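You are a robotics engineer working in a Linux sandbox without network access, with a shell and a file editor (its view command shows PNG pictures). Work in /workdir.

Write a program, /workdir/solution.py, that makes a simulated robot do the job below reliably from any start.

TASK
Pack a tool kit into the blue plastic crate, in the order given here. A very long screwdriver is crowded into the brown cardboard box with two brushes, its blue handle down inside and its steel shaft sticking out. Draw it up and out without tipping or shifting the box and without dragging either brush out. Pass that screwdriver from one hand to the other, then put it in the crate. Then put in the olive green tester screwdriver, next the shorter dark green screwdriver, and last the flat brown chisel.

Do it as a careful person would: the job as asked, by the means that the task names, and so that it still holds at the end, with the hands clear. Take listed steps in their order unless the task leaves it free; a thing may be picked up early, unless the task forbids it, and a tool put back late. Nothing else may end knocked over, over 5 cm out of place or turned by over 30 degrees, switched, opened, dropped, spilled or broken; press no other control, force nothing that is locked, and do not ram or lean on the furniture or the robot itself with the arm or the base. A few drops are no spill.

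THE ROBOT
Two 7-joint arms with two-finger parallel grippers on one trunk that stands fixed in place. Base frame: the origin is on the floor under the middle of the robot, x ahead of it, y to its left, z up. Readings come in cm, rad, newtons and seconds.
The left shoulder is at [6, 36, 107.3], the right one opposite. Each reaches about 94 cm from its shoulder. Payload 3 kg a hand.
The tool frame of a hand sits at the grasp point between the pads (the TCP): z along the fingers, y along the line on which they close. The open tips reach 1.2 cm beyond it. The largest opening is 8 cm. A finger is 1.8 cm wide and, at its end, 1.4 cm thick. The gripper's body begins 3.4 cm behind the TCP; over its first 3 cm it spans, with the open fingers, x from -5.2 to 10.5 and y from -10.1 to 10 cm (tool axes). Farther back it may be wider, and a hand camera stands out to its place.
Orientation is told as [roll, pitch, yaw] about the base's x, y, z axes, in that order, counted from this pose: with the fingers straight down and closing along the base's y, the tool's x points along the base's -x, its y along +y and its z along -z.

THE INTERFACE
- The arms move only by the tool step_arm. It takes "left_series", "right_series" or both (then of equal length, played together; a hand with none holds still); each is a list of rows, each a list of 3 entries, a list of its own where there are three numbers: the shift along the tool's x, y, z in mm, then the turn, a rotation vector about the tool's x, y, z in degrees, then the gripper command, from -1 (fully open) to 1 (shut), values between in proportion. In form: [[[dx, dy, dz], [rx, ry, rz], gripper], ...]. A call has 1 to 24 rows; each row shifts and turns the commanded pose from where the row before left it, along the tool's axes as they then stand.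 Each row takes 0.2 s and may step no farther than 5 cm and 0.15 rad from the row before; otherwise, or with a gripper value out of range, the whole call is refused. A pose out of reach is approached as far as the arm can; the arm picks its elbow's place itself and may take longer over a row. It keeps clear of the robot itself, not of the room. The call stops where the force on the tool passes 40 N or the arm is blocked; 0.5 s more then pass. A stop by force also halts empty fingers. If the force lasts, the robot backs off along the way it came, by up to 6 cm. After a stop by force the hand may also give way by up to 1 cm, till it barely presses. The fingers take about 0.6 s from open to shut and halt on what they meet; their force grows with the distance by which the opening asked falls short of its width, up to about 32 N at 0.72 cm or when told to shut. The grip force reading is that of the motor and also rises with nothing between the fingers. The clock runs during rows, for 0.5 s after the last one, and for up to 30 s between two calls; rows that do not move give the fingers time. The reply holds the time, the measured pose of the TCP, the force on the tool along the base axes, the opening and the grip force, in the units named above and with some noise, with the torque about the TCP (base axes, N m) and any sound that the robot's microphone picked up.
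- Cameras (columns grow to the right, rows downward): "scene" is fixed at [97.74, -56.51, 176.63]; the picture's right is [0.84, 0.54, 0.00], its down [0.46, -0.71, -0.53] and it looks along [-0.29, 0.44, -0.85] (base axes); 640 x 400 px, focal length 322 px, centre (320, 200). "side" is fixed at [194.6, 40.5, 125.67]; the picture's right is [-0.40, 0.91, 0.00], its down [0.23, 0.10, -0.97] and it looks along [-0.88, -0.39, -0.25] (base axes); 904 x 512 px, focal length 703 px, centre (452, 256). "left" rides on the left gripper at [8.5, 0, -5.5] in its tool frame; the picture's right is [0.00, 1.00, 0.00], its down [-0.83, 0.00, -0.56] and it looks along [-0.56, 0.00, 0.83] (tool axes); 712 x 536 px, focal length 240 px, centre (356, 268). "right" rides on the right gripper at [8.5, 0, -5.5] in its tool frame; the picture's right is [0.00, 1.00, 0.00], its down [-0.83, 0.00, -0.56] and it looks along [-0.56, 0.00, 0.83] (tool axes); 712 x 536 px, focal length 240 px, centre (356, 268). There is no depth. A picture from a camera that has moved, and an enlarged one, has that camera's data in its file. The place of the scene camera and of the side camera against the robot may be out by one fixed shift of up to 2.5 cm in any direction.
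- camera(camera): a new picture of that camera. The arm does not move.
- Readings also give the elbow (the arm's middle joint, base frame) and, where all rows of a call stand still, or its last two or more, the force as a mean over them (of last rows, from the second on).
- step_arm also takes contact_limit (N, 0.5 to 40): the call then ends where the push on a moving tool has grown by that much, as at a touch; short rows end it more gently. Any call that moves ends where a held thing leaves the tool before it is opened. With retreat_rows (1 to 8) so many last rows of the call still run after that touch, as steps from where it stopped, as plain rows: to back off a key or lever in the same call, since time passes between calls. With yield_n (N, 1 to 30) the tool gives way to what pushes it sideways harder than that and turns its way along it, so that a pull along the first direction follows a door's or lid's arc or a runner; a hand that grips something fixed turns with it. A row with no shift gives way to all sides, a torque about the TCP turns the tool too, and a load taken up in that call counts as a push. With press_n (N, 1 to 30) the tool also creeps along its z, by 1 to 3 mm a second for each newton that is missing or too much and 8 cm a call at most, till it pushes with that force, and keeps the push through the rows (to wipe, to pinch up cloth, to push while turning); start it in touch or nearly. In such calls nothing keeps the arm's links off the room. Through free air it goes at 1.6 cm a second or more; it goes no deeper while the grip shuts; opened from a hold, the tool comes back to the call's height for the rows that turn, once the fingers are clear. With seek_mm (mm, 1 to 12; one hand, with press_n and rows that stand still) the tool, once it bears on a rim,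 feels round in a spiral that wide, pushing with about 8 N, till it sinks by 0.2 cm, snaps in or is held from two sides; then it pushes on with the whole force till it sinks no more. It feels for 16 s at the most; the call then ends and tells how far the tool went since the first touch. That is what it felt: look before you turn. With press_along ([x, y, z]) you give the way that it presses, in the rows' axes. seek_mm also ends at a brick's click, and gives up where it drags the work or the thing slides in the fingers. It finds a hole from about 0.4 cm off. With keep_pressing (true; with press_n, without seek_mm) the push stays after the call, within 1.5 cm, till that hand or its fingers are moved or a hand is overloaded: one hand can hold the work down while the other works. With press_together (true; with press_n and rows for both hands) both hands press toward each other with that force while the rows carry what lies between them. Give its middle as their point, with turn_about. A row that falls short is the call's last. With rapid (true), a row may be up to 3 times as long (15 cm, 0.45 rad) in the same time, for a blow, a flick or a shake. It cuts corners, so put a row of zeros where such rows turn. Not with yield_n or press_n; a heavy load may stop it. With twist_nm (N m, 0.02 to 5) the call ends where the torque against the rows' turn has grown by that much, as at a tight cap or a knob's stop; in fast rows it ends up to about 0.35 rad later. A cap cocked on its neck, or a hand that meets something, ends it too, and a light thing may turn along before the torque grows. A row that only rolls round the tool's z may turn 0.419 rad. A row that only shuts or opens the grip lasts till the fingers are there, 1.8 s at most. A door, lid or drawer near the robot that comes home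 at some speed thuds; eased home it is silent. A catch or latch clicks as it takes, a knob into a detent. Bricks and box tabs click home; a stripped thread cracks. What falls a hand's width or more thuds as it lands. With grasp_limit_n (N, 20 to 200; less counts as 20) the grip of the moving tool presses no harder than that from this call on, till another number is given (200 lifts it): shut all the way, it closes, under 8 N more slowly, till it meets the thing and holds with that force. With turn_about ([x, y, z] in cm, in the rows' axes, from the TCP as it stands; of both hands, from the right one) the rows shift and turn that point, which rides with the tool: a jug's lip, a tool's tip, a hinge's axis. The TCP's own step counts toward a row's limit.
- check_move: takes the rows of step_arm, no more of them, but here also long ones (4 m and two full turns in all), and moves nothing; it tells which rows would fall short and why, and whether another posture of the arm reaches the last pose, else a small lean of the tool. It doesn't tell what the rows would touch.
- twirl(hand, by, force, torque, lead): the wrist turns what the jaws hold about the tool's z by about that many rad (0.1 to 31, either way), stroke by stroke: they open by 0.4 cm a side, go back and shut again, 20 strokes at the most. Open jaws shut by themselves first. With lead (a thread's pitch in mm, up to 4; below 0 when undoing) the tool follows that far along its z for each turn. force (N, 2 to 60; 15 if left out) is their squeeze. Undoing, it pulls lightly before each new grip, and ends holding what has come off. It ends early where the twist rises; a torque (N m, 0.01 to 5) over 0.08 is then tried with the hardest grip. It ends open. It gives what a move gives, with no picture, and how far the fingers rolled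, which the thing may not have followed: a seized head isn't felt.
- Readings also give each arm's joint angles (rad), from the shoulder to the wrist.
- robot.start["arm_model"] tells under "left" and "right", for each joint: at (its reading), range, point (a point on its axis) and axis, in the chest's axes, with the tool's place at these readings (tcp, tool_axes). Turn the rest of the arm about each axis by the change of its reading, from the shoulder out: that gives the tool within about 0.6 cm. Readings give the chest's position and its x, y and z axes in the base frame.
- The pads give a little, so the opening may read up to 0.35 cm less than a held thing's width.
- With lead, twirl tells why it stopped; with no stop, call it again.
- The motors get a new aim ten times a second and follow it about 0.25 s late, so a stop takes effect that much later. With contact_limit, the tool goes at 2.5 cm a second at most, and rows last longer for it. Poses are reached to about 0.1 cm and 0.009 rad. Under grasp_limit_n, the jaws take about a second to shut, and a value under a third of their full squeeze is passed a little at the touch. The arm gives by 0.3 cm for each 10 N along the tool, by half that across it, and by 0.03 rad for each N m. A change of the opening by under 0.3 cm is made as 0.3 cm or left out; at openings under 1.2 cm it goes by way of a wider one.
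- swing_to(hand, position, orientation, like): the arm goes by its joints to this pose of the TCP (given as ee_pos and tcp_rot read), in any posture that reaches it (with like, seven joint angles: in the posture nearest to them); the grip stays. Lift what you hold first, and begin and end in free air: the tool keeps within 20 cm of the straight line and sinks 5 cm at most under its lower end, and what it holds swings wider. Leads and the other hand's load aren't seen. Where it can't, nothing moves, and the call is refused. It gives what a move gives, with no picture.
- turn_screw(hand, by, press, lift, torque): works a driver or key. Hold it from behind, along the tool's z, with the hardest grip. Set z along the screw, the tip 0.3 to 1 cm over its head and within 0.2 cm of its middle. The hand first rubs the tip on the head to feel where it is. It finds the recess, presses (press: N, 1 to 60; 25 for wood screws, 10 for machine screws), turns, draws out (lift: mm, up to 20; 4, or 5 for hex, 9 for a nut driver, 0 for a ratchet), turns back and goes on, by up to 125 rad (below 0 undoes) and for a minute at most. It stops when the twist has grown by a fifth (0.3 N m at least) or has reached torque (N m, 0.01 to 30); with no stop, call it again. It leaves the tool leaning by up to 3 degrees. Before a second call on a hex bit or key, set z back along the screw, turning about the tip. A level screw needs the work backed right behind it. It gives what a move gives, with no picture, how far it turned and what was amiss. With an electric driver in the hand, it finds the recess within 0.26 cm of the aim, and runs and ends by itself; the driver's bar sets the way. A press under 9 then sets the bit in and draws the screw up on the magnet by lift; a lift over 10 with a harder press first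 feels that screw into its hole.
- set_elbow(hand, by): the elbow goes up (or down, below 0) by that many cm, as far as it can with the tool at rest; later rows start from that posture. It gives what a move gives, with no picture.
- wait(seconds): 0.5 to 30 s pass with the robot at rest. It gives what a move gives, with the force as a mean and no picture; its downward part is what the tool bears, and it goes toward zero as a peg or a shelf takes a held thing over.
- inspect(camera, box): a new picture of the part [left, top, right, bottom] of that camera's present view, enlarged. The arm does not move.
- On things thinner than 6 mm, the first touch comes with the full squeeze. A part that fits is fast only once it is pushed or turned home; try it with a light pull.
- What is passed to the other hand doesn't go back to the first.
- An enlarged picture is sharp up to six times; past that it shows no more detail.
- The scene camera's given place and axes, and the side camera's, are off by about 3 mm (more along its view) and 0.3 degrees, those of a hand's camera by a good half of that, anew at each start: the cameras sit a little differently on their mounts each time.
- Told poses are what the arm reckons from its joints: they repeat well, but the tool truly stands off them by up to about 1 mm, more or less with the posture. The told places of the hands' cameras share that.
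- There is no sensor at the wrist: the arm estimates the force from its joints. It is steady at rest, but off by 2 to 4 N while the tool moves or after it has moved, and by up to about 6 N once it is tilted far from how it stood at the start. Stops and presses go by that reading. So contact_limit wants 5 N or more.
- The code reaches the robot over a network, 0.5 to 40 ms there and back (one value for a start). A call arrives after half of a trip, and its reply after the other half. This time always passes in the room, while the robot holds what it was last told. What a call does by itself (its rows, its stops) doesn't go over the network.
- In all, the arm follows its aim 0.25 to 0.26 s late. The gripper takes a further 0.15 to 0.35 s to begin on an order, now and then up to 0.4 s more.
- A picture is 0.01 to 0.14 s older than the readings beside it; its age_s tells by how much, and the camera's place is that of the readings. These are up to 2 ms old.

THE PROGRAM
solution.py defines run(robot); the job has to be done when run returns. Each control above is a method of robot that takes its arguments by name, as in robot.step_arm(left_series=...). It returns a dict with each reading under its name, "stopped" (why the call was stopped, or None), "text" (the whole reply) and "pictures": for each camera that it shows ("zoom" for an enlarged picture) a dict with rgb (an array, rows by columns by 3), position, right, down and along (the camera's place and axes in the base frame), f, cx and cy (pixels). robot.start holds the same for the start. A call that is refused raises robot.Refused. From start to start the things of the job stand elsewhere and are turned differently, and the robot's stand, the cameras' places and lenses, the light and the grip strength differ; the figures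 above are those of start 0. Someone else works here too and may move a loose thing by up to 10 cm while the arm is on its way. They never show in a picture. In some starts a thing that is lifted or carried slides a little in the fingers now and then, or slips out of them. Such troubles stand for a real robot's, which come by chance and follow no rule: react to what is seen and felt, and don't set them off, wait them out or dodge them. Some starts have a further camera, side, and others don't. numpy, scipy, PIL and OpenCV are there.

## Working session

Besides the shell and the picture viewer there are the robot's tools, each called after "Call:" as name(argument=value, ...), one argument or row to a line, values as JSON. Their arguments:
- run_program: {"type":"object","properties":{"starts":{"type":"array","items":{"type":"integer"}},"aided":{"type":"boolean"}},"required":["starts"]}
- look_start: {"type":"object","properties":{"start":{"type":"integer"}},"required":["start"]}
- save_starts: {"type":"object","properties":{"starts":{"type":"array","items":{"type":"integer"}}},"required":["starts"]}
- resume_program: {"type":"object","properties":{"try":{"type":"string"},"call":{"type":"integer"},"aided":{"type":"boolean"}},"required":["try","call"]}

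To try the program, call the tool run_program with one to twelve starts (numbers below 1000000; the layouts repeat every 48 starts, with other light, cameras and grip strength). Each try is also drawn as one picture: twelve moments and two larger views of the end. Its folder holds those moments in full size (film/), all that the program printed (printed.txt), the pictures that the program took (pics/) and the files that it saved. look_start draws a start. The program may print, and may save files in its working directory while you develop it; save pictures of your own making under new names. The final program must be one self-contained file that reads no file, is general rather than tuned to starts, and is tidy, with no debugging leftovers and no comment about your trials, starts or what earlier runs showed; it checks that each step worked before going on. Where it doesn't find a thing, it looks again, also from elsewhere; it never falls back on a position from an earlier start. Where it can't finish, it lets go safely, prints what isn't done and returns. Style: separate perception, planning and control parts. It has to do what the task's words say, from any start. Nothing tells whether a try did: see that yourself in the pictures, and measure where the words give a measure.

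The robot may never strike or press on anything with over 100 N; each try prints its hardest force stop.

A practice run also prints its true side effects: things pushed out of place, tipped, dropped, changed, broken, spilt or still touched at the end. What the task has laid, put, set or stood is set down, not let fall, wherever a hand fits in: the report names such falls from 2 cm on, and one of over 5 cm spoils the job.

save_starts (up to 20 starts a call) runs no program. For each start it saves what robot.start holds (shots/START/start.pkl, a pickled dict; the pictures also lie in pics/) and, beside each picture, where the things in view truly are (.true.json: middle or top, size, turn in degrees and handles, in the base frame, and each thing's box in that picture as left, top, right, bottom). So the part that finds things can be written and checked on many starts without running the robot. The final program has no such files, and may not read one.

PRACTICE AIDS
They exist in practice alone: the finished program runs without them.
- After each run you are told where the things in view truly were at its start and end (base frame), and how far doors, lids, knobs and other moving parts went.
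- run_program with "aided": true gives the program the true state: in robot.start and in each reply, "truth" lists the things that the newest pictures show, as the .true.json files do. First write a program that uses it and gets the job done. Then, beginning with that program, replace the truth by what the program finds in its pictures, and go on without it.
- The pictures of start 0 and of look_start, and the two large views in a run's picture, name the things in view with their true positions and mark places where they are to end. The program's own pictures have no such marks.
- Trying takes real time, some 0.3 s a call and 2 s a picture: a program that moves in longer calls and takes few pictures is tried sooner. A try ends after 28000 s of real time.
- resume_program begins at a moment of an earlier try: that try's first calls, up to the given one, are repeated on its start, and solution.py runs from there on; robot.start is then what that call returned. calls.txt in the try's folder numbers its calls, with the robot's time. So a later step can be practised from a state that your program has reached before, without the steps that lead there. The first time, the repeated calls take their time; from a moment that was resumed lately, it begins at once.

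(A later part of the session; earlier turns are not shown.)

```bash
cd /workdir && cat src/b_perception.py
```

```text
# =============================================================================
# Perception
# =============================================================================

def ramp(x, low, high):
    return np.clip((x - low) / (high - low), 0, 1)


def sample(image, pixels):
    """Bilinear values of an image at pixels (..., 2)."""
    grid = pixels.reshape(pixels.shape[0], -1, 2).astype(np.float32)
    values = cv2.remap(image, grid, None, cv2.INTER_LINEAR, borderMode=cv2.BORDER_CONSTANT)
    return values.reshape(pixels.shape[:-1] + image.shape[2:])


def chroma(log_rgb):
    """Green against magenta, and blue against red, of logarithmic RGB values (..., 3)."""
    r, g, b = np.moveaxis(log_rgb, -1, 0)
    return 2 * g - r - b, b - r


def colour_match(log_rgb, name):
    """How well white-balanced logarithmic RGB values fit a colour, from 0 to 1."""
    green, blue = chroma(log_rgb)
    if name == "blue":
        return ramp(blue, 0.22, 0.45) * ramp(green, 0.05, -0.08)
    if name == "red":
        return ramp(green, -0.15, -0.35) * ramp(blue, -0.15, -0.35)
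    if name == "green":
        return ramp(green, 0.08, 0.24) * ramp(blue, 0.05, 0.17)
    if name == "olive":
        return ramp(green, 0.08, 0.2) * ramp(blue, 0.19, 0.07)
    return ramp(green, -0.06, 0.0) * ramp(green, 0.2, 0.12) * ramp(blue, 0.02, -0.08)


def colour_cast(view):
    """A camera's tint, taken from the grey surfaces that fill most of a wide view."""
    tints = np.c_[chroma(view.log[::4, ::4][view.clear[::4, ::4] > 0])]
    grey = np.array([0.05, -0.2])
    for radius in (0.35, 0.25, 0.15, 0.12, 0.12):
        distances = np.linalg.norm(tints - grey, axis=1)
        grey = np.median(tints[distances <= max(radius, np.percentile(distances, 5))], axis=0)
    return np.array([-grey[1], grey[0], grey[1]], np.float32) / 2


class View:
    """A picture with its camera, and a mask of the pixels that the robot does not hide."""

    def __init__(self, picture, cast=0.0):
        self.rgb = np.asarray(picture["rgb"])
        self.eye = np.asarray(picture["position"], float)
        self.focal = float(picture["f"])
        lens = [[self.focal, 0, picture["cx"] - 0.5], [0, self.focal, picture["cy"] - 0.5], [0, 0, 1]]
        self.matrix = np.array(lens) @ np.array([picture[k] for k in ("right", "down", "along")])
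        self.size = self.rgb.shape[1::-1]
        self.log = np.log(cv2.GaussianBlur(self.rgb.astype(np.float32), (0, 0), 0.7) + 12) - cast
        self.clear = np.ones(self.rgb.shape[:2], np.float32)

    def project(self, points):
        p = (points - self.eye) @ self.matrix.T
        return p[..., :2] / np.maximum(p[..., 2:], 0.05)

    def depth(self, points):
        return (points - self.eye) @ self.matrix[2]

    def homography(self, z):
        """Maps (x, y) on the level z to pixels."""
        return self.matrix @ np.array([[1, 0, -self.eye[0]], [0, 1, -self.eye[1]], [0, 0, z - self.eye[2]]])

    def blank_solid(self, mask, points):
        """Clears from a mask what the convex solid with these corners covers."""
        a, b = (points[k] for k in np.triu_indices(len(points), 1))
        da, db = self.depth(a) - 0.5, self.depth(b) - 0.5
        cut = da * db < 0
        crossings = a[cut] + (b - a)[cut] * (da[cut] / (da - db)[cut])[:, None]
        ahead = np.vstack([points[self.depth(points) >= 0.5], crossings])
        if len(ahead) > 2:
            pixels = np.clip(self.project(ahead), -2e4, 2e4).astype(np.int32)
            cv2.fillConvexPoly(mask, cv2.convexHull(pixels), 0)

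    def blank_balls(self, mask, balls):
        balls = balls[self.depth(balls[:, :3]) > balls[:, 3]]
        rays = balls[:, :3] - self.eye
        depths = self.depth(balls[:, :3])
        radii = self.focal * balls[:, 3] * np.linalg.norm(rays, axis=1) / depths ** 2
        for (u, v), radius in zip(self.project(balls[:, :3]), radii):
            if abs(u) < 4000 and abs(v) < 4000 and radius < 1500:
                cv2.circle(mask, (int(u), int(v)), int(radius) + 1, 0, -1)

    def blank_hand(self, tcp, opening):
        """Masks the hand that carries this camera."""
        self.blank_solid(self.clear, carry(tcp, corners((-2.2, -10.2, -6), (2.2, 10.2, -3.4))))
        for side in (-1, 1):
            y = opening / 2
            pad = corners((-1.05, y - 0.15, -0.7), (1.05, y + 1.55, 1.3))
            root = corners((-1.2, y + 0.9, -3.6), (1.2, y + 2.8, -2.2))
            for solid in (pad, np.vstack([pad[::2], root])):
                self.blank_solid(self.clear, carry(tcp, solid * (1, side, 1)))

    def open_to_bench(self, room):
        """The mask of pixels in which neither robot, walls, box nor clutter hide the bench."""
        mask = self.clear.copy()
        high = CRATE_SIZE * (0.5, 0.5, 1)
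        for axis, side in itertools.product((0, 1), (-1, 1)):
            low = -high * (1, 1, 0)
            low[axis] = high[axis] - CRATE_WALL
            self.blank_solid(mask, carry(room.crate, corners(low, high) * (side, side, 1)))
        if room.box is not None:
            high = BOX_SIZE * (0.5, 0.5, 1)
            self.blank_solid(mask, carry(room.box, corners(-high * (1, 1, 0), high)))
        points = room.clutter[::1 + len(room.clutter) // 6000]
        self.blank_balls(mask, np.c_[points, np.full(len(points), 0.5)])
        return mask


class Chart:
    """A grid of square cells on a level; rows run along y, columns along x."""

    def __init__(self, low, high, cell):
        self.low, self.cell = np.asarray(low, float), cell
        self.size = tuple(np.ceil((np.asarray(high) - low) / cell).astype(int))

    def warp(self, view, image, z):
        to_level = [[self.cell, 0, self.low[0]], [0, self.cell, self.low[1]], [0, 0, 1]]
        out = cv2.warpPerspective(image, view.homography(z) @ to_level, self.size,
                                  flags=cv2.INTER_LINEAR | cv2.WARP_INVERSE_MAP)
        out[view.depth(self.points(z)) < 1] = 0
        return out

    def points(self, z):
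        rows, columns = np.indices(self.size[::-1])
        return np.dstack([self.place(np.dstack([columns, rows])), np.full(rows.shape, z)])

    def place(self, cells):
        return self.low + np.asarray(cells) * self.cell

    def count(self, points):
        cells = np.round((points[:, :2] - self.low) / self.cell).astype(int)
        cells = cells[((cells >= 0) & (cells < self.size)).all(1)]
        counts = np.zeros(self.size[::-1], np.float32)
        np.add.at(counts, (cells[:, 1], cells[:, 0]), 1)
        return counts

    def mean_over(self, image, offsets):
        """For each cell, the mean of an image at the given (x, y) offsets from it."""
        reach = int(np.abs(offsets).max() / self.cell) + 2
        kernel = Chart((-reach * self.cell,) * 2, ((reach + 0.5) * self.cell,) * 2, self.cell).count(offsets)
        return cv2.filter2D(image, -1, kernel / kernel.sum(), borderType=cv2.BORDER_CONSTANT)


def rectangle_sides(length, width, yaw, step=0.2):
    """Points along the two long and the two short sides of a rectangle."""
    rot = spin(EZ, yaw)[:2, :2]
    along, across = (np.arange(step / 2, d, step) - d / 2 for d in (length, width))
    sides = [np.c_[along, np.full_like(along, k * width / 2)] for k in (-1, 1)]
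    sides += [np.c_[np.full_like(across, k * length / 2), across] for k in (-1, 1)]
    return [side @ rot.T for side in sides]


# ---- depth ------------------------------------------------------------------

def stereo_cloud(centre, around, planes=96):
    """Points and their colours, from a view and four views shifted crosswise round it."""
    def detail(view):
        return view.log - cv2.GaussianBlur(view.log, (0, 0), 4)

    def window(image):
        return cv2.blur(cv2.transform(image, np.ones((1, 3), np.float32)), (7, 7))

    nearness = np.linspace(1 / (centre.eye[2] + 30), 1 / 15, planes)
    own = detail(centre)
    own_power = window(own * own) + 3e-4
    layers = [np.dstack([detail(view), view.clear]) for view in around]
    agreement = np.empty((planes,) + centre.clear.shape, np.float16)
    for k, z in enumerate(centre.eye[2] - 1 / nearness):
        scores = []
        for view, layer in zip(around, layers):
            moved = cv2.warpPerspective(layer, view.homography(z) @ inverse(centre.homography(z)),
                                        centre.size, flags=cv2.INTER_LINEAR | cv2.WARP_INVERSE_MAP)
            seen = cv2.cvtColor(moved, cv2.COLOR_RGBA2RGB)
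            score = 2 * window(own * seen) / (own_power + window(seen * seen))
            scores.append(np.where(moved[..., 3] > 0.99, score, -1))
        agreement[k] = (np.maximum(scores[0], scores[2]) + np.maximum(scores[1], scores[3])) / 2
    peak = np.clip(agreement.argmax(0), 1, planes - 2)
    below, best, above = (np.take_along_axis(agreement, peak[None] + d, 0)[0].astype(float) for d in (-1, 0, 1))
    plane = peak + np.clip(0.5 * (below - above) / np.minimum(below - 2 * best + above, -1e-6), -0.5, 0.5)
    rival = np.full(best.shape, -1.0)
    for k in range(planes):
        rival = np.maximum(rival, np.where(np.abs(peak - k) > 3, agreement[k], -1))
    sure = (best > 0.65) & (best - rival > 0.12) & (peak < planes - 2) & (centre.clear > 0)
    patches = np.where(sure, plane * 16, -16).astype(np.int16)
    cv2.filterSpeckles(patches, -16, 60, 12)
    v, u = np.nonzero(patches > 0)
    rays = np.c_[u, v, np.ones(len(u))] @ inverse(centre.matrix).T
    drop = 1 / np.interp(plane[v, u], np.arange(planes), nearness)
    downward = rays[:, 2] < -0.25 * np.linalg.norm(rays, axis=1)
    points = centre.eye + rays * (drop / np.maximum(-rays[:, 2], 1e-3))[:, None]
    return points[downward], centre.log[v, u][downward]


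def find_bench(points):
    """The bench's level and its outline, counter-clockwise."""
    counts, edges = np.histogram(points[:, 2], np.arange(40, 105, 0.5))
    level = edges[ndimage.uniform_filter1d(counts, 3).argmax()]
    for _ in range(3):
        level = np.median(points[np.abs(points[:, 2] - level) < 1.2, 2])
    chart = Chart((20, -80), (125, 80), 1.0)
    filled = chart.count(points[np.abs(points[:, 2] - level) < 1.0]) > 3
    labels, _ = ndimage.label(ndimage.binary_dilation(filled, iterations=2))
    filled &= np.bincount(labels[filled], minlength=labels.max() + 1)[labels] > 60
    if filled.sum() < 200:
        raise Setback("the bench was not found")
    cells = np.argwhere(filled)[:, ::-1].astype(np.int32)
    return level, chart.place(cv2.convexHull(cells, clockwise=False)[:, 0])


def find_rim(points, length, width):
    """Middle, yaw and covered share of the rectangle that runs best through the points."""
    chart = Chart((30, -70), (135, 75), 0.25)
    filled = np.minimum(cv2.GaussianBlur(np.minimum(chart.count(points), 2), (0, 0), 1.3), 0.8) / 0.8
    best = (-1.0, None, None)
    for yaw in np.radians(np.arange(0, 180, 1.5)):
        score = chart.mean_over(filled, np.vstack(rectangle_sides(length, width, yaw)))
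        score -= 0.5 * chart.mean_over(filled, np.vstack(rectangle_sides(length + 3, width + 3, yaw)))
        _, top, _, cell = cv2.minMaxLoc(score)
        if top > best[0]:
            best = (top, chart.place(cell), yaw)
    return best


def find_clutter(points, level, crate, box):
    """Points that fill all else that stands on the bench or reaches over it."""
    points = points[(points[:, 2] > level + 2.8) & (points[:, 2] < level + 45)]
    points = points[block_distance(points, crate, CRATE_SIZE) > 2.0]
    if box is not None:
        points = points[block_distance(points, box, BOX_SIZE) > 1.3]
    cells, counts = np.unique(np.round(points / Room.CELL).astype(int), axis=0, return_counts=True)
    cells = cells[counts > 1]
    if not len(cells):
        return np.empty((0, 3))
    index = tuple(((cells - cells.min(0)) // 2).T)
    grid = np.zeros(np.max(index, axis=1) + 1, bool)
    grid[index] = True
    group = ndimage.label(grid, np.ones((3, 3, 3)))[0][index]
    points = cells[np.bincount(group)[group] > 12] * Room.CELL
    overhanging = points[:, 2] > level + BOX_SIZE[2] - 3
    bottom = np.where(overhanging, points[:, 2] - 1.8, level)
    columns = [points[points[:, 2] - d >= bottom] - d * EZ for d in np.arange(0, BOX_SIZE[2], Room.CELL)]
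    return np.unique(np.round(np.vstack(columns), 2), axis=0)


def build_room(points, colours, views):
    """The room's model from a stereo cloud and the views that it came from."""
    level, outline = find_bench(points)
    height = points[:, 2] - level
    blue = colour_match(colours, "blue") > 0.5
    rim = blue & (np.abs(height - CRATE_SIZE[2] + 1) < 2.5)
    share, middle, yaw = find_rim(points[rim], *CRATE_SIZE[:2] - CRATE_WALL)
    if share < 0.25:
        raise Setback("the crate was not found")
    crate = pose(spin(EZ, yaw), (*middle, level))
    crate, share = fit_crate(views, crate)
    if not share > 0.3:
        raise Setback("the crate's outline does not fit")
    loose = ~(blue & within(points, crate, CRATE_SIZE, 4.0))
    handle = points[loose & blue & (height < 5)]
    if len(handle):
        loose &= (height > 5) | (spatial.cKDTree(handle).query(points, distance_upper_bound=2.0)[0] > 2.0)
    rim = loose & ~blue & (np.abs(height - BOX_SIZE[2] + 0.4) < 1.2)
    share, middle, yaw = find_rim(points[rim], *BOX_SIZE[:2] - 0.6)
    box, brush = None, np.empty((0, 3))
    if share > 0.3:
        box = pose(spin(EZ, yaw), (*middle, level))
        red = (colour_match(colours, "red") > 0.5) & (height > BOX_SIZE[2] - 2)
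        brush = points[red & within(points, box, BOX_SIZE * (1, 0.5, 1) + (28, 0, 0))]
    return Room(level, outline, crate, box, find_clutter(points[loose], level, crate, box), brush)


# ---- outline fitting --------------------------------------------------------

LEAST_SCORE, SURE_SCORE = 0.33, 0.45
STEPS = 41
MIDDLE = STEPS // 2


@dataclass
class Outline:
    """Points on a thing's outline as seen from one eye."""
    points: np.ndarray
    normals: np.ndarray
    parts: np.ndarray     # which side or end each point belongs to
    tinted: np.ndarray    # whether the thing's own colour lies just inside the point


def contrast(difference):
    return np.linalg.norm(difference, axis=-1) + 1.5 * np.std(difference, axis=-1)


def edge_profiles(view, mask, line, colour, reach):
    """How much each outline point looks like an edge at each shift along its normal,
    and whether the point is in view."""
    rays = line.points - view.eye
    half = np.maximum(0.9 * np.linalg.norm(rays, axis=1)[:, None] / view.focal, max(reach / 18, 0.05))
    tangents = unit(np.cross(line.normals, rays))[:, None]
    shifts = np.linspace(-reach, reach, STEPS)

    def look(image, across):
        places = line.points[:, None] + line.normals[:, None] * (shifts + across)[..., None]
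        return sum(sample(image, view.project(places + tangents * d)) for d in (-0.15, 0, 0.15)) / 3

    step = contrast(look(view.log, -half) - look(view.log, half))
    edge = step / (step + 0.18)
    if line.tinted.any():
        inner, outer = (colour_match(look(view.log, side * 1.6 * half), colour) for side in (-1, 1))
        edge = np.where(line.tinted[:, None], (edge + np.maximum(inner - outer, 0)) / 2, edge)
    clear = look(mask, 0 * half) > 0.99
    return edge * clear, clear[:, MIDDLE] & (view.depth(line.points) > 1)


def fit_outline(views, masks, outline, colour, T, pivot, freedoms, reaches):
    """Moves the pose T within its freedoms till its outline lies on the pictures' edges.

    A freedom is a shift and a turn about the pivot, sized to the range that is searched."""
    freedoms = np.asarray(freedoms, float)
    trials = np.random.default_rng(0).normal(0, 0.45, (1500, len(freedoms)))
    for reach in reaches:
        scale = reach / reaches[0]
        tables, slopes = [], []
        for view, mask in zip(views, masks):
            line = outline(T, view.eye)
            edge, seen = edge_profiles(view, mask, line, colour, reach)
            tables.append(edge[seen])
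            slopes.append((np.c_[line.normals, np.cross(line.points - pivot, line.normals)] @ freedoms.T)[seen])
        table, slope = np.vstack(tables), np.vstack(slopes) * scale / reach * MIDDLE
        table[:, [0, -1]] = 0
        best = np.zeros(len(freedoms))
        for spread in (1.0, 0.35, 0.12):
            tried = np.vstack([best, best + trials * spread])
            index = np.clip(np.rint(tried @ slope.T).astype(int) + MIDDLE, 0, STEPS - 1)
            total = table[np.arange(len(table)), index].sum(1)
            best = tried[np.argmax(total - 0.01 * total.max() * (tried ** 2).sum(1))]
        move = best * scale @ freedoms
        T = pose(spin(move[3:]), pivot + move[:3]) @ shifted(T, -pivot)
        pivot = pivot + move[:3]
    return T


def outline_match(views, masks, outline, colour, T, slack):
    """For each part of an outline that is in view, how far its edges stand out from
    their surroundings; and the largest share of the outline that one view shows."""
    shifts = np.linspace(-1.2, 1.2, STEPS)
    parts, matches, shown = [], [], 0.0
    for view, mask in zip(views, masks):
        line = outline(T, view.eye)
        edge, seen = edge_profiles(view, mask, line, colour, 1.2)
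        match = edge[:, np.abs(shifts) < slack].max(1) - 0.7 * edge[:, shifts > slack + 0.4].mean(1)
        parts.append(line.parts[seen])
        matches.append(match[seen])
        shown = max(shown, seen.mean())
    parts, matches = np.concatenate(parts), np.concatenate(matches)
    return {k: matches[parts == k].mean() for k in np.unique(parts) if np.sum(parts == k) > 2}, shown


def level_freedoms(T, along, across, turn):
    forward = spin(EZ, heading(T))
    return [np.r_[forward[:, 0] * along, 0, 0, 0], np.r_[forward[:, 1] * across, 0, 0, 0],
            np.r_[0, 0, 0, EZ * turn]]


def crate_outline(T, eye):
    """The crate's outer edges as they stand against the bench: the rim's, or the foot's."""
    local_eye = (eye - T[:3, 3]) @ T[:3, :3]
    points, normals = [], []
    for axis, side in itertools.product((0, 1), (-1, 1)):
        outward, along = np.eye(3)[axis] * side, np.eye(3)[1 - axis]
        half = CRATE_SIZE[axis] / 2
        if local_eye @ outward - half < 0.04 * (local_eye[2] - CRATE_SIZE[2]):
            middle = outward * half + EZ * (CRATE_SIZE[2] - 0.4)
        else:
            middle = outward * (half - 0.3) + 0.4 * EZ
        line = middle + np.linspace(-1, 1, 20)[:, None] * along * (CRATE_SIZE[1 - axis] / 2 - 3.5)
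        across = unit(np.cross(along, line - local_eye))
        points.append(line)
        normals.append(across * np.sign(across @ outward)[:, None])
    return Outline(carry(T, np.vstack(points)), np.vstack(normals) @ T[:3, :3].T,
                   np.repeat(np.arange(4), 20), np.ones(80, bool))


def crate_match(views, T):
    """How well the crate fits at T; 0 if too little of it is in view."""
    match, _ = outline_match(views, [view.clear for view in views], crate_outline, "blue", T, 0.55)
    ends, sides = ([m for k, m in match.items() if k // 2 == axis] for axis in (0, 1))
    return min(np.mean(ends), np.mean(sides)) if ends and sides else 0.0


def fit_crate(views, T, rise=0.0):
    """The crate's pose near T, its height free by rise, and how well it fits."""
    freedoms = level_freedoms(T, 2.0, 2.0, 0.08) + [np.r_[EZ * rise, 0, 0, 0]]
    T = fit_outline(views, [view.clear for view in views], crate_outline, "blue", T, T[:3, 3], freedoms, (2.0, 1.5))
    return T, crate_match(views, T)


def seek_crate(view, T, span, turn=0.0, rise=0.0):
    """The crate's pose within a span and a turn of T, and how well it fits."""
    shifts = np.linspace(-span, span, int(span) + 1)
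    starts = [T @ pose(spin(EZ, yaw), (x, y, 0)) for x, y, yaw
              in zip(*combinations(shifts, shifts, np.linspace(-turn, turn, int(turn / 0.06) + 1)))]
    starts.sort(key=lambda start: -crate_match([view], start))
    return max((fit_crate([view], start, rise) for start in starts[:12]), key=lambda fit: fit[1])


def tool_outline(tool):
    """A function that gives a tool's outline. Its parts: the two sides, the ends, the shaft."""
    s = np.linspace(0.4, tool.handle - 0.3, 22)
    if not tool.flat:
        s = np.r_[s, np.linspace(tool.handle + 0.8, tool.length - 0.6, 10 + int(tool.length / 3))]
    widening = (tool.radius(s + 0.2) - tool.radius(s - 0.2)) / 0.4

    def outline(T, eye):
        axis = T[:3, 0]
        centres = tool.point(T, np.r_[s, 0, tool.handle]) + T[:3, 2] * tool.lying * tool.flat
        rays = unit(centres - eye)
        across = unit(np.cross(axis, rays))
        ahead = np.cross(rays, across)
        spoke = T[:3, 1] * np.sign(across @ T[:3, 1])[:, None] if tool.flat else across
        points, normals, parts = [], [], []
        for part, side in enumerate((-1, 1)):
            points.append(centres[:-2] + side * spoke[:-2] * tool.radius(s)[:, None])
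            normals.append(unit(side * across[:-2] - ahead[:-2] * widening[:, None]))
            parts.append(np.where(s < tool.handle, part, 3))
        for k, side, radius in ((-2, -1, tool.radius(0)), (-1, 1, tool.radius(tool.handle))):
            bulge = 0 if tool.flat else radius * abs(rays[k] @ axis)
            spread = np.linspace(-0.6, 0.6, 6)[:, None] * spoke[k] * radius
            points.append(centres[k] + side * ahead[k] * bulge + spread)
            normals.append(np.tile(side * ahead[k], (6, 1)))
            parts.append(np.full(6, 2))
        parts = np.concatenate(parts)
        return Outline(np.vstack(points), np.vstack(normals), parts, (parts < 3) & (not tool.flat))

    return outline


@dataclass
class Sighting:
    pose: np.ndarray
    score: float      # how well the part in view fits
    shown: float      # the share of the outline that is in view


def fit_tool(views, masks, tool, T, freedoms, reaches, pivot):
    outline = tool_outline(tool)
    T = fit_outline(views, masks, outline, tool.colour, T, pivot, freedoms, reaches)
    match, shown = outline_match(views, masks, outline, tool.colour, T, 0.2)
    if not match:
        return Sighting(T, 0.0, 0.0)
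    spine = tool.point(T, np.linspace(0.1, 0.9, 12) * tool.handle)
    skin = np.vstack([spine + T[:3, 1] * k * tool.radius(2.0) for k in (-0.5, 0, 0.5)])
    tint = np.concatenate([colour_match(sample(view.log, view.project(skin)), tool.colour)
                           [sample(mask, view.project(skin)) > 0.99] for view, mask in zip(views, masks)])
    tint = ramp(tint.mean(), 0.3, 0.7) if len(tint) > 5 else 1.0
    return Sighting(T, tint * (np.mean(list(match.values())) + min(match.values())) / 2, shown)


def end_on(view, tool, T):
    """Whether a view shows a tool's handle so nearly from one end that its place along the axis is lost."""
    return abs(unit(tool.point(T, tool.handle / 2) - view.eye) @ T[:3, 0]) > 0.8


def fit_lying(view, mask, tool, T):
    freedoms = level_freedoms(T, 0.0 if end_on(view, tool, T) else 1.6, 1.0, 2.5 / tool.length)
    return fit_tool([view], [mask], tool, T, freedoms, (1.6, 0.8, 0.4), tool.point(T, tool.handle / 2))


# ---- finding the tools ------------------------------------------------------

def handle_guesses(tool, view, mask, chart, z):
    """Middles and headings of the tool, from patches of its handle's colour."""
    patch = chart.warp(view, colour_match(view.log, tool.colour) * mask, z) > 0.5
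    patch = cv2.morphologyEx(patch.astype(np.uint8), cv2.MORPH_CLOSE, np.ones((3, 3)))
    patch = cv2.morphologyEx(patch, cv2.MORPH_OPEN, np.ones((3, 3)))
    count, labels, stats, _ = cv2.connectedComponentsWithStats(patch)
    share = stats[:, cv2.CC_STAT_AREA] * chart.cell ** 2 / (tool.handle * 2 * tool.radius(tool.handle / 2))
    fitting = [k for k in range(1, count) if 0.25 < share[k] < 2.5]
    for k in sorted(fitting, key=lambda k: abs(np.log(share[k])))[:3]:
        points = chart.place(np.argwhere(labels == k)[:, ::-1])
        axis = np.linalg.eigh(np.cov(points.T))[1][:, 1]
        for way in (axis, -axis):
            yield points.mean(0) + way * (tool.length - tool.handle) / 2, np.arctan2(way[1], way[0])


def bar_guesses(tool, view, mask, chart, z):
    """Middles and headings of the tool, from calm rectangles of its size with edges all round."""
    layers = np.dstack([chart.warp(view, view.log, z), chart.warp(view, mask, z)])
    length, half = int(tool.length / chart.cell), round(tool.radius(0) / chart.cell)
    side = int(np.hypot(*chart.size))
    found = []
    for degrees in range(0, 180, 3):
        turn = cv2.getRotationMatrix2D((chart.size[0] / 2, chart.size[1] / 2), degrees, 1)
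        turn[:, 2] += (side - np.array(chart.size)) / 2
        turned = cv2.warpAffine(layers, turn, (side, side))
        steps = []
        for axis, window in ((0, (5, 1)), (1, (1, 5))):
            smooth = cv2.blur(turned, window)
            before, after = np.roll(smooth, 1, axis), np.roll(smooth, -1, axis)
            step = np.sqrt(cv2.transform((after - before) ** 2, np.float32([[1, 1, 1, 0]])))
            steps.append(step / (step + 0.12) * (np.minimum(before[..., 3], after[..., 3]) > 0.99))
        lines, ends = cv2.blur(steps[0], (length, 1)), cv2.blur(steps[1], (1, 2 * half))
        ridge, ends = cv2.dilate(lines, np.ones((3, 1))), cv2.dilate(ends, np.ones((1, 3)))
        score = np.minimum(np.roll(ridge, half, 0), np.roll(ridge, -half, 0))
        score += 0.4 * np.minimum(np.roll(ends, length // 2, 1), np.roll(ends, -(length // 2), 1))
        score -= 0.5 * (ridge + np.roll(lines, 2 * half, 0) + np.roll(lines, -2 * half, 0))
        _, top, _, cell = cv2.minMaxLoc(score)
        found.append((top, chart.place(cv2.invertAffineTransform(turn) @ (*cell, 1)), np.radians(degrees)))
    chosen = []
    for _, middle, yaw in sorted(found, key=lambda row: -row[0]):
        if len(chosen) < 5 and all(np.linalg.norm(middle - other) > 2.5 for other, _ in chosen):
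            chosen.append((middle, yaw))
    return chosen


def search_chart(view, mask, room, centre, span):
    """A chart of the part of the bench within span of the centre that a view shows, or None."""
    coarse = Chart(np.asarray(centre[:2]) - span, np.asarray(centre[:2]) + span, 1.0)
    points = coarse.points(room.level)
    points = points[(coarse.warp(view, mask, room.level) > 0.99) & (room.inland(points) > -4)]
    return Chart(points.min(0)[:2] - 1, points.max(0)[:2] + 1, 0.15) if len(points) > 20 else None


def sight_tool(views, room, tool, centre, span):
    """Sightings of a tool that lies on the bench or in the crate, the best first."""
    sightings = []
    for view in views:
        mask = view.open_to_bench(room)
        chart = search_chart(view, mask, room, centre, span)
        if chart is None:
            continue
        guess = bar_guesses if tool.flat else handle_guesses
        for middle, yaw in guess(tool, view, mask, chart, room.floor(centre) + tool.lying * (1 + tool.flat)):
            T = tool.lying_at(middle, yaw, room.floor(np.r_[middle, 0]))
            if room.inland(middle) > -2 and not end_on(view, tool, T):
                sightings.append(fit_lying(view, mask, tool, T))
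    spine = np.linspace(0, tool.handle, 7)
    sightings = [s for s in sightings
                 if s.shown > 0.4 and np.median(room.tool_distance(tool.point(s.pose, spine), tool)) > 0.2]
    return sorted(sightings, key=lambda s: -s.score * min(s.shown + 0.3, 1))


def sight_again(view, room, tool, T):
    """Sightings of a tool that is expected at T; the one there comes first if it is sure."""
    there = fit_lying(view, view.open_to_bench(room), tool, T)
    if there.score > SURE_SCORE and there.shown > 0.15:
        return [there]
    others = sight_tool([view], room, tool, tool.point(T), 17)
    return sorted(others + [there] * bool(there.shown > 0.15), key=lambda s: -s.score)


def sight_held(view, hold, tcp):
    """A sighting, from the side, of a held tool that may have slid or swung between the fingers."""
    tool, expected, closing = hold.tool, tcp @ hold.grip, tcp[:3, 1]
    step = 1.6 / hold.lever
    slides, swings = combinations(np.arange(-2, 3) * 2.0, np.arange(-int(0.9 / step), int(0.9 / step) + 1) * step)
    oddness = np.hypot(slides / 2.5, swings / 0.25)
    best, best_merit = None, -np.inf
    for k in np.argsort(oddness):
        if best and best_merit > SURE_SCORE and oddness[k] > 0.6:
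            break
        T = pose(spin(closing, swings[k]), tcp[:3, 3]) @ shifted(expected, expected[:3, 0] * slides[k] - tcp[:3, 3])
        freedoms = [np.r_[T[:3, 0] * 1.5, 0, 0, 0], np.r_[np.cross(T[:3, 0], closing) * 0.8, 0, 0, 0],
                    np.r_[0, 0, 0, closing * step]]
        sighting = fit_tool([view], [view.clear], tool, T, freedoms, (1.5, 0.7, 0.4), tcp[:3, 3])
        merit = sighting.score * min(sighting.shown / 0.3, 1) - 0.02 * oddness[k]
        if merit > best_merit:
            best, best_merit = sighting, merit
    return best
```

```bash
cd /workdir && cat src/c_planning.py
```

```text
# =============================================================================
# Planning
# =============================================================================

LEAST_SLACK = 0.25
SKIM = 0.1
STAND_OFF = 11.0
LIFT = 3.5
RELEASE_GAP = 1.6
SWING = 0.2


def patch(centre, half):
    """The corners of a level patch round a point."""
    return corners(centre - np.r_[half, 0], centre + np.r_[half, 0])


def least(balls, distances):
    return (distances - balls[..., 3]).min(-1)


def separation(a, b):
    """The least gap between two sets of balls."""
    a, b = a.astype(np.float32), b.astype(np.float32)
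    squares = dot(a[..., :3], a[..., :3]) + np.swapaxes(dot(b[..., :3], b[..., :3]), -1, -2)
    squares -= 2 * a[..., :3] @ np.swapaxes(b[..., :3], -1, -2)
    return (np.sqrt(np.abs(squares)) - a[..., 3:] - b[..., None, :, 3]).min((-1, -2))


def backed(T, by):
    """A hand's pose drawn back along its fingers."""
    return shifted(T, -T[..., :3, 2] * by)


def lean(T):
    return np.arccos(np.clip(-T[..., 2, 2], -1, 1))


def effort_of(start, goals):
    """A small cost for how far a hand has to go and to turn."""
    cosine = ((start[:3, :3] * goals[..., :3, :3]).sum((-1, -2)) - 1) / 2
    return 0.015 * np.linalg.norm(goals[..., :3, 3] - start[:3, 3], axis=-1) + 0.3 * np.arccos(np.clip(cosine, -1, 1))


def strain(*slacks):
    """A cost for each row of slacks that grows as one runs out; over 100 once one has."""
    slacks = np.column_stack(slacks)
    short = np.maximum(LEAST_SLACK - slacks, 0)
    return (3 * np.exp(-np.maximum(slacks, 0) / 0.6) + 10 * short).sum(1) + 100 * short.any(1)


def optimise(cost, bounds, rng, effort=1.0):
    """The cheapest parameters that a random search within the bounds finds, and their cost."""
    low, high = np.array(bounds, float).T

    def costs(rows):
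        return np.concatenate([cost(part.T) for part in np.array_split(rows, 1 + len(rows) // 300)])

    pool = rng.uniform(low, high, (int(1500 * effort), len(low)))
    price = costs(pool)
    for spread, lines in ((0.15, 40), (0.1, 28), (0.07, 20), (0.05, 14), (0.03, 10), (0.03, 6), (0.015, 4), (0.008, 3)):
        kept = np.argsort(price)[:int(lines * effort + 0.5)]
        steps = rng.normal(0, spread, (len(kept), 400 // lines, len(low))) * (high - low)
        steps *= rng.random(steps.shape) < 0.6
        steps[:, 0] = 0
        tried = np.clip(pool[kept, None] + steps, low, high)
        prices = costs(tried.reshape(-1, len(low))).reshape(len(kept), -1)
        pool, price = tried[np.arange(len(kept)), prices.argmin(1)], prices.min(1)
    return pool[price.argmin()], price.min()


def cheapest_path(lengths, least_strains, strain_of, most_checks=250):
    """The cheapest chain of legs from point 0 to point 1, or None. The true strain of a leg,
    strain_of(i, j), is worked out only once the leg looks worth taking."""
    prices, known = lengths + least_strains + 0.3, np.zeros(lengths.shape, bool)
    while True:
        usable = (prices < 100) & (known | (known.sum() < 2 * most_checks))
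        following = csgraph.dijkstra(prices * usable, indices=1, return_predecessors=True)[1]
        if following[0] < 0:
            return None
        path = [0]
        while path[-1] != 1:
            path.append(following[path[-1]])
        unknown = [(i, j) for i, j in zip(path, path[1:]) if not known[i, j]]
        if not unknown:
            return path
        for i, j in unknown:
            prices[i, j] = prices[j, i] = lengths[i, j] + strain_of(i, j)
            known[i, j] = known[j, i] = True


def square_grip(s, flip, pitch):
    """The pose of a tool in a hand that holds it at s, pitched about the line of closing."""
    rot = spin(EY, pitch) @ spin(EZ, np.pi * (flip > 0)) @ FINGERS_DOWN
    return inverse(pose(rot, np.multiply.outer(s, EX)))


@dataclass
class Pick:
    """A way to take a lying tool: the place along it, and the hand's flip, pitch and skew."""
    hand: str
    tool: Tool
    way: np.ndarray
    relay: bool = False     # whether the tool is only to be laid where it can be taken better

    @property
    def opening(self):
        width, skew = self.tool.grip_near(self.way[0])[1], np.abs(self.way[3])
        return np.minimum((width + 2 * PAD_HALF_WIDTH * np.sin(skew)) / np.cos(skew) + 2.6, FULL_OPENING)

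    def grasp(self, T, floor):
        """The hand's pose on the tool that lies at T, and the hold that it gives."""
        s, flip, pitch, skew = self.way
        s = self.tool.grip_near(s)[0]
        rot = spin(EY, pitch) @ spin(EZ, np.pi * (flip > 0)) @ FINGERS_DOWN
        pos = self.tool.point(T, s)
        pos[..., 2] = floor + SKIM + fingertip_depth(rot, 0)
        grip = inverse(pose(spin(EZ, heading(T)) @ rot, pos)) @ T
        return pose(spin(EZ, heading(T) + skew) @ rot, pos), Hold(self.hand, self.tool, grip)


@dataclass
class Berth:
    """Where a hand lets go of a tool, how far above that it comes in, and the gap left under it."""
    tcp: np.ndarray
    rise: float
    gap: float


class Planner:
    """Chooses grasps, places and routes that the arms can reach without touching anything."""

    def __init__(self, arms, room, mishaps=()):
        self.arms, self.room, self.mishaps = arms, room, mishaps
        self.rng = np.random.default_rng(0)

    def search(self, cost, bounds, what):
        for effort in (1.0, 3.0):
            best, price = optimise(cost, bounds, self.rng, effort)
            if price < 100:
                return best, price
        raise Setback(f"there is no clear way to {what}")

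    def wariness(self, tcp):
        """A cost for poses that are like those at which a hand was held up."""
        return sum(6 * np.exp(-effort_of(T, tcp) / 0.12) for T in self.mishaps)

    def clearance(self, balls):
        return least(balls, self.room.distance(balls[..., :3]))

    def tool_clearance(self, balls, but):
        return least(balls, self.room.tool_distance(balls[..., :3], but))

    def headroom(self, balls):
        return least(balls, balls[..., 2] - self.room.floor(balls[..., :3]))

    def slacks(self, hand, poses, opening):
        """What a hand has to spare at each of the poses: in reach, in roll, in the wrist,
        between hand or arm and what stands about, and between palm and bench."""
        arm, limits = self.arms[hand].posture(poses)
        body = place_balls(poses, hand_balls(opening))
        free = [self.clearance(body), self.clearance(arm), self.headroom(body[..., FINGERS:, :]) - 0.6]
        return np.concatenate([limits, np.stack(free, -1)], -1)

    # ---- picking up ---------------------------------------------------------

    def pick_bounds(self, tool):
        return [(tool.grips[0][0], tool.grips[-1][1]), (-1, 1), (-0.75, 0.75), (-0.9, 0.9)]

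    def pick_cost(self, pick, T):
        tcp, hold = pick.grasp(T, self.room.floor(pick.tool.point(T)))
        poses = np.stack([tcp, shifted(tcp, EZ * LIFT), backed(tcp, STAND_OFF * 0.6), backed(tcp, STAND_OFF)])
        body = place_balls(tcp, hand_balls(pick.opening))
        cost = strain(self.slacks(pick.hand, poses, pick.opening).min(0), self.tool_clearance(body, pick.tool),
                      self.tool_clearance(body[:, FINGERS:], None))
        off_balance, skew = (hold.place - pick.tool.balance) / pick.tool.length, np.abs(pick.way[3])
        cost += 1.5 * lean(tcp) ** 2 + 3 * skew + 8 * skew ** 2 + 4 * off_balance ** 2
        return cost + self.wariness(tcp), hold

    def still_clear(self, pick, T):
        return self.pick_cost(Pick(pick.hand, pick.tool, pick.way[:, None]), T)[0][0] < 100

    def pick(self, hand, tool, T, bounds=(), sequel=lambda hold, rest: 0.0):
        """The best way to take a tool, counting the cost of what the hold is then used for."""
        def cost(p):
            price, hold = self.pick_cost(Pick(hand, tool, p[:4]), T)
            return price + sequel(hold, p[4:])

        best, price = self.search(cost, self.pick_bounds(tool) + list(bounds), f"take the {tool.name}")
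        return Pick(hand, tool, best[:4]), price

    # ---- setting down -------------------------------------------------------

    def berth(self, hold, frame, p):
        """The berth for a place (x, y in a frame), heading, roll, dip and gap; and the tool's fall."""
        x, y, yaw, roll, dip, gap_left = p
        tool, gap_left = hold.tool, np.maximum(gap_left, 0)
        rot = spin(EZ, yaw) @ spin(EY, tool.slope + dip) @ spin(EX, roll)
        rot = frame[:3, :3] @ rot @ np.swapaxes(hold.grip[..., :3, :3], -1, -2)
        balls = hold.balls(pose(rot))
        depth = np.maximum(-least(balls, balls[..., 2]), fingertip_depth(rot, hold.width + RELEASE_GAP))
        pos = frame[:3, 3] + np.multiply.outer(x, frame[:3, 0]) + np.multiply.outer(y, frame[:3, 1])
        floor = self.room.floor(pos)
        pos[..., 2] = floor + depth + gap_left
        tcp = pose(rot, pos)
        fall = tool.point(tcp @ hold.grip, tool.balance)[..., 2] - (floor + tool.lying - tool.slope * tool.balance)
        rise = np.where(self.room.in_crate(pos), CRATE_SIZE[2] - CRATE_FLOOR + 2 - gap_left, LIFT) + SWING * hold.lever
        return Berth(tcp, rise, gap_left), fall

    def berth_cost(self, hold, berth, fall, p):
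        poses = np.stack([shifted(berth.tcp, np.multiply.outer(berth.rise * k, EZ)) for k in (0, 0.33, 0.67, 1)])
        opening = hold.width + RELEASE_GAP
        low = np.concatenate([place_balls(berth.tcp, hand_balls(opening)), hold.balls(berth.tcp)], -2)
        cost = strain(self.slacks(hold.hand, poses, opening).min(0), 0.8 * self.tool_clearance(low, hold.tool) + 0.1,
                      4.3 - fall)
        tilt = 0.4 * lean(berth.tcp) ** 2 + (6 if hold.tool.flat else 1.5) * p[3] ** 2 + 3 * p[4] ** 2
        cost += tilt + self.wariness(berth.tcp)
        return cost + 0.5 * np.maximum(fall, 0) ** 2 + 3 * np.maximum(fall - 1.5, 0) + 0.5 * (berth.gap > 0)

    def stow_bounds(self, tool):
        x, y = CRATE_SIZE[:2] / 2 - CRATE_WALL - 3
        roll, dip = 0.3 if tool.flat else 0.6, 4.0 / tool.length
        return [(-x, x), (-y, y), (-np.pi, np.pi), (-roll, roll), (-dip, dip), (-4, 3)]

    def stow_cost(self, hold, p):
        berth, fall = self.berth(hold, self.room.crate, p)
        balls = place_balls(inverse(self.room.crate), hold.balls(berth.tcp))
        inside = CRATE_SIZE[:2] / 2 - CRATE_WALL - np.abs(balls[..., :2]) - balls[..., 3:]
        return self.berth_cost(hold, berth, fall, p) + strain(inside.min(-2))

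    def stow(self, hold, tcp):
        def cost(p):
            return self.stow_cost(hold, p) + effort_of(tcp, self.berth(hold, self.room.crate, p)[0].tcp)

        best, _ = self.search(cost, self.stow_bounds(hold.tool), f"lay the {hold.tool.name} in the crate")
        return self.berth(hold, self.room.crate, best)[0]

    def rest_bounds(self, tool):
        return [(45, 85), (-30, 30), (-np.pi, np.pi), (-0.1, 0.1), (-0.05, 0.05), (0, 0)]

    def rest_cost(self, hold, p, taker):
        """The cost of laying a tool on the bench for a hand to take it up again from above."""
        berth, fall = self.berth(hold, pose(), p)
        balls, T = hold.balls(berth.tcp), berth.tcp @ hold.grip
        again = [self.slacks(taker, hand_pose(hold.tool.point(T, hold.tool.balance) + EZ, heading(T) + turn), 5.0)
                 for turn in (0, np.pi)]
        open_bench = strain(self.room.inland(balls).min(-1) / 4 - 0.5, self.clearance(balls) / 3,
                            self.tool_clearance(balls, hold.tool) / 2, np.where(self.room.in_crate(T[..., :3, 3]), -9, 9))
        return self.berth_cost(hold, berth, fall, p) + open_bench + np.minimum(*(strain(s) for s in again))

    def rest(self, hold, tcp, taker):
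        def cost(p):
            return self.rest_cost(hold, p, taker) + effort_of(tcp, self.berth(hold, pose(), p)[0].tcp)

        best, _ = self.search(cost, self.rest_bounds(hold.tool), f"lay the {hold.tool.name} on the bench")
        return self.berth(hold, pose(), best)[0]

    # ---- passing from hand to hand ------------------------------------------

    MEETING_BOUNDS = [(45, 80), (-22, 22), (6, 26), (-np.pi, np.pi), (-0.9, 0.9), (-0.9, 0.9), (0, 1)]

    def stowing_grips(self, hand, tool):
        """Grips from which a hand can lay a tool in the crate, and their costs."""
        def grip(p):
            return square_grip(*p[:3])

        def cost(p):
            return (self.stow_cost(Hold(hand, tool, grip(p)), p[3:]) + 0.5 * p[2] ** 2
                    + 8 * ((p[0] - tool.balance) / tool.length) ** 2)

        for effort in (1.0, 3.0):
            found = [optimise(cost, [stretch[:2], (flip, flip), (-0.6, 0.6)] + self.stow_bounds(tool), self.rng, effort)
                     for stretch in tool.grips for flip in (-1, 1)]
            found = [(grip(p), price) for p, price in found if price < 100]
            if found:
                return tuple(np.array(column) for column in zip(*found))
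        raise Setback(f"there is no clear way to lay the {tool.name} in the crate")

    def meeting(self, hold, grips, p):
        """The poses of giver and taker, the taker's hold and its cost, for a place (x, y, height),
        a heading, the two hands' rolls about the tool and a choice among the taker's grips."""
        x, y, height, yaw, giver_roll, taker_roll, choice = p
        choice = np.minimum(choice * len(grips[0]), len(grips[0]) - 1).astype(int)
        taken = Hold(OTHER[hold.hand], hold.tool, grips[0][choice])
        T = pose(spin(EZ, yaw), np.stack([x, y, self.room.level + height], -1)) @ pose(pos=-hold.tool.balance * EX)
        giver, taker = (T @ pose(spin(EX, roll)) @ inverse(h.grip) for roll, h in ((giver_roll, hold), (taker_roll, taken)))
        return giver, taker, taken, grips[1][choice]

    def meeting_cost(self, hold, grips, p):
        giver, taker, taken, cost = self.meeting(hold, grips, p)
        hands, arms = [], []
        for h, tcp in ((hold, giver), (taken, taker)):
            poses = np.stack([tcp, backed(tcp, STAND_OFF)])
            hands.append(place_balls(poses, hand_balls(h.width + 3.5)))
            arms.append(self.arms[h.hand].posture(poses)[0])
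            cost = cost + strain(self.slacks(h.hand, poses, h.width + 3.5).min(0) - (0.5, 0, 0.5, 1, 1, 3))
            cost = cost + 0.3 * lean(tcp) ** 2
        bodies = [np.concatenate([hand[0], arm[0]], -2) for hand, arm in zip(hands, arms)]
        balls = hold.balls(giver, SWING)
        cost += strain(separation(hands[0][0], hands[1][0]) / 1.5 - 0.7,
                       np.minimum(separation(arms[0][0], bodies[1]), separation(arms[1][0], bodies[0])) / 2 - 1.5,
                       self.clearance(balls) / 2 - 0.5, self.room.inland(balls).min(-1) / 4,
                       np.where(self.room.in_crate(balls[..., :3]).any(-1), -9, 9))
        return cost + 0.04 * p[2] + 1.0 * np.cos(p[4] - p[5]) ** 2

    def meet(self, hold, grips, tcp):
        """Where the hands meet: the giver's pose, the taker's, and the hold that the taker gets."""
        def cost(p):
            return self.meeting_cost(hold, grips, p) + effort_of(tcp, self.meeting(hold, grips, p)[0])

        best, _ = self.search(cost, self.MEETING_BOUNDS, f"pass the {hold.tool.name}")
        return self.meeting(hold, grips, best)[:3]

    # ---- looking ------------------------------------------------------------

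    def viewpoint(self, hand, now, points, other, flaw):
        """A pose from which a hand's camera has the points in view, and its cost.
        flaw(eye, lines) is the caller's cost for places of the camera and its lines of sight."""
        def cost(tcp):
            eye = carry(tcp, CAMERA_PLACE[None])
            lines = np.linspace(points, eye, 24)[1:]
            body = np.concatenate([place_balls(tcp, HAND[::8]), self.arms[hand].posture(tcp)[0]], -2)
            price = strain(self.slacks(hand, tcp, FULL_OPENING) - (2.5, 0, 1, 3, 3, 6), separation(body, other[::4]) / 3 - 4)
            price += 20 * (1 - dot(unit(points.mean(0) - eye[:, 0]), tcp[:, :3, :3] @ CAMERA_AIM)[:, 0])
            price += 3 * np.exp(-np.maximum(self.room.distance(lines).min(0), 0) / 1.5).mean(-1)
            return price + flaw(eye[:, 0], lines) + effort_of(now, tcp)

        heights = self.room.level + np.array([14, 48])
        bounds = [(38, 90), (-55, 55), heights, (-np.pi, np.pi), (-1.0, 0.6)]
        best, price = self.search(lambda p: cost(hand_pose(p[:3].T, p[3], p[4])), bounds, "look")
        staying = cost(now[None])[0] - 1.0
        return (now, staying) if staying < price else (hand_pose(best[:3], *best[3:]), price)

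    def overlook(self, hand, now, target, other, earlier):
        """A pose that looks down on a place from elsewhere than the earlier eyes did, and its cost."""
        def flaw(eye, _):
            repeats = sum(4 * np.exp(-np.linalg.norm(eye - seen, axis=1) / 12) for seen in earlier)
            return repeats + 6 * (1 + unit(target - eye)[:, 2]) + (np.linalg.norm(target - eye, axis=1) / 20 - 2) ** 2

        return self.viewpoint(hand, now, patch(target, (4, 4))[::2], other, flaw)

    def search_places(self, last_seen):
        """Places at which to look for a tool: where it was last seen, then all over the bench."""
        places = np.column_stack(combinations((58.0, 84.0), np.arange(-44.0, 45, 22)))
        places = np.vstack([self.room.crate[:2, 3], places[self.room.inland(places) > -5]])
        centre = (60, 0) if last_seen is None else last_seen[:2]
        places = sorted(places, key=lambda place: np.linalg.norm(place - centre))
        return [np.r_[place, self.room.level] for place in [centre] * 2 + places * 2]

    def side_view(self, now, hold, tcp, other):
        """A pose from which the free hand sees the held tool from the side."""
        points = hold.tool.point(tcp @ hold.grip, np.linspace(0, hold.tool.length, 7))

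        def flaw(eye, lines):
            rays = points.mean(0) - eye
            hidden = block_distance(lines, backed(tcp, 30), np.array([7, 21, 26.6])).min(0) < 0.5
            return (4 * hidden.mean(-1) + 4 * (1 - np.abs(unit(rays) @ tcp[:3, 1])) ** 2
                    + (np.linalg.norm(rays, axis=1) / 50 - 0.9) ** 2)

        return self.viewpoint(OTHER[hold.hand], now, points, other, flaw)[0]

    # ---- routes -------------------------------------------------------------

    def route_slacks(self, hand, poses, opening, hold, other):
        body = place_balls(poses, hand_balls(opening))
        if hold:
            body = np.concatenate([body, hold.balls(poses, SWING)], -2)
        everything = np.concatenate([body, self.arms[hand].posture(poses)[0]], -2)
        free = [self.clearance(body) - 1.0, self.headroom(body) - 1.0, body[..., 0].min(-1) - 22,
                self.tool_clearance(body, hold and hold.tool) - 0.5, separation(everything, other) - 2.0]
        return np.concatenate([self.slacks(hand, poses, opening), np.stack(free, -1)], -1)

    def hazard(self, hold, poses):
        """How badly a tool would land if it fell: far, by a wall or near the bench's edge."""
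        points = hold.tool.point(poses @ hold.grip, np.linspace(0, hold.tool.length, 5)[:, None])
        height = points[..., 2].mean(0) - self.room.level
        points[..., 2] = self.room.level + 2
        crowded = np.exp(-np.maximum(self.room.distance(points), 0) / 5).mean(0)
        return 0.04 * height + 1.5 * crowded + 2 * np.exp(-np.maximum(self.room.inland(points[1]), 0) / 5)

    def way_points(self, a, b, count=150):
        """The two ends of a route, places above them, and places strewn about between them."""
        heights = np.arange(min(a[2], b[2]), max(a[2], b[2], self.room.level + 45), 3.0)
        above = [np.r_[c[:2], z, c[3:]] for c in (a, b) for z in (*heights, a[2], b[2]) if z > c[2] + 1]
        shares = np.clip(self.rng.uniform(-0.4, 1.4, (count, 2)), 0, 1)
        strewn = a + (b - a) * np.repeat(shares, 3, axis=1)
        strewn[:, :2] += self.rng.normal(0, 10, (count, 2)) * (self.rng.random((count, 1)) < 0.7)
        strewn[:, 2] = self.rng.choice(heights, count)
        return np.vstack([a, b, *above, strewn])

    def route(self, hand, start, goal, opening, hold, other):
        """Poses that lead a hand, with what it holds, to a goal and keep it clear of all."""
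        def roll_to_spare(end):
            return min(self.arms[hand].posture(from_coordinates(np.linspace(a, end, 90)))[1][:, 1].min(), 0)

        def slacks(c):
            nearness = np.clip(1.3 - np.linalg.norm(c[:, :3] - [[a[:3]], [b[:3]]], axis=-1) / 10, 0, 1)
            return (self.route_slacks(hand, from_coordinates(c), opening, hold, other)
                    + (nearness[..., None] * allowance[:, None]).max(0))

        def leg_strain(i, j):
            return strain(slacks(np.linspace(points[i], points[j], int(sizes[i, j] / 2.5) + 2)).min(0)[None])[0]

        a, b = coordinates(start), coordinates(goal)
        turn = wrap(b[5] - a[5])
        b = max((np.r_[b[:5], a[5] + t] for t in (turn, turn - np.copysign(2 * np.pi, turn))), key=roll_to_spare)
        allowance = np.maximum(0.6 - self.route_slacks(hand, np.stack([start, goal]), opening, hold, other), 0)
        points = self.way_points(a, b)
        crowding = strain(slacks(points))
        points, crowding = points[crowding < 100], crowding[crowding < 100]
        sizes = leg_size(points[:, None], points) @ (1, max(hold.lever, 12) if hold else 12)
        rates = 0.02 + 0.04 * (self.hazard(hold, from_coordinates(points)) if hold else 0 * crowding)
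        path = cheapest_path(0.3 + sizes * (rates[:, None] + rates) / 2,
                             np.maximum(crowding[:, None], crowding), leg_strain)
        if path is None:
            raise Setback(f"there is no clear route for the {hand} hand")
        return [from_coordinates(c) for p, q in zip(points[path], points[path[1:]])
                for c in np.linspace(p, q, int(abs(q[5] - p[5]) / 2.2) + 2)[1:]]
```

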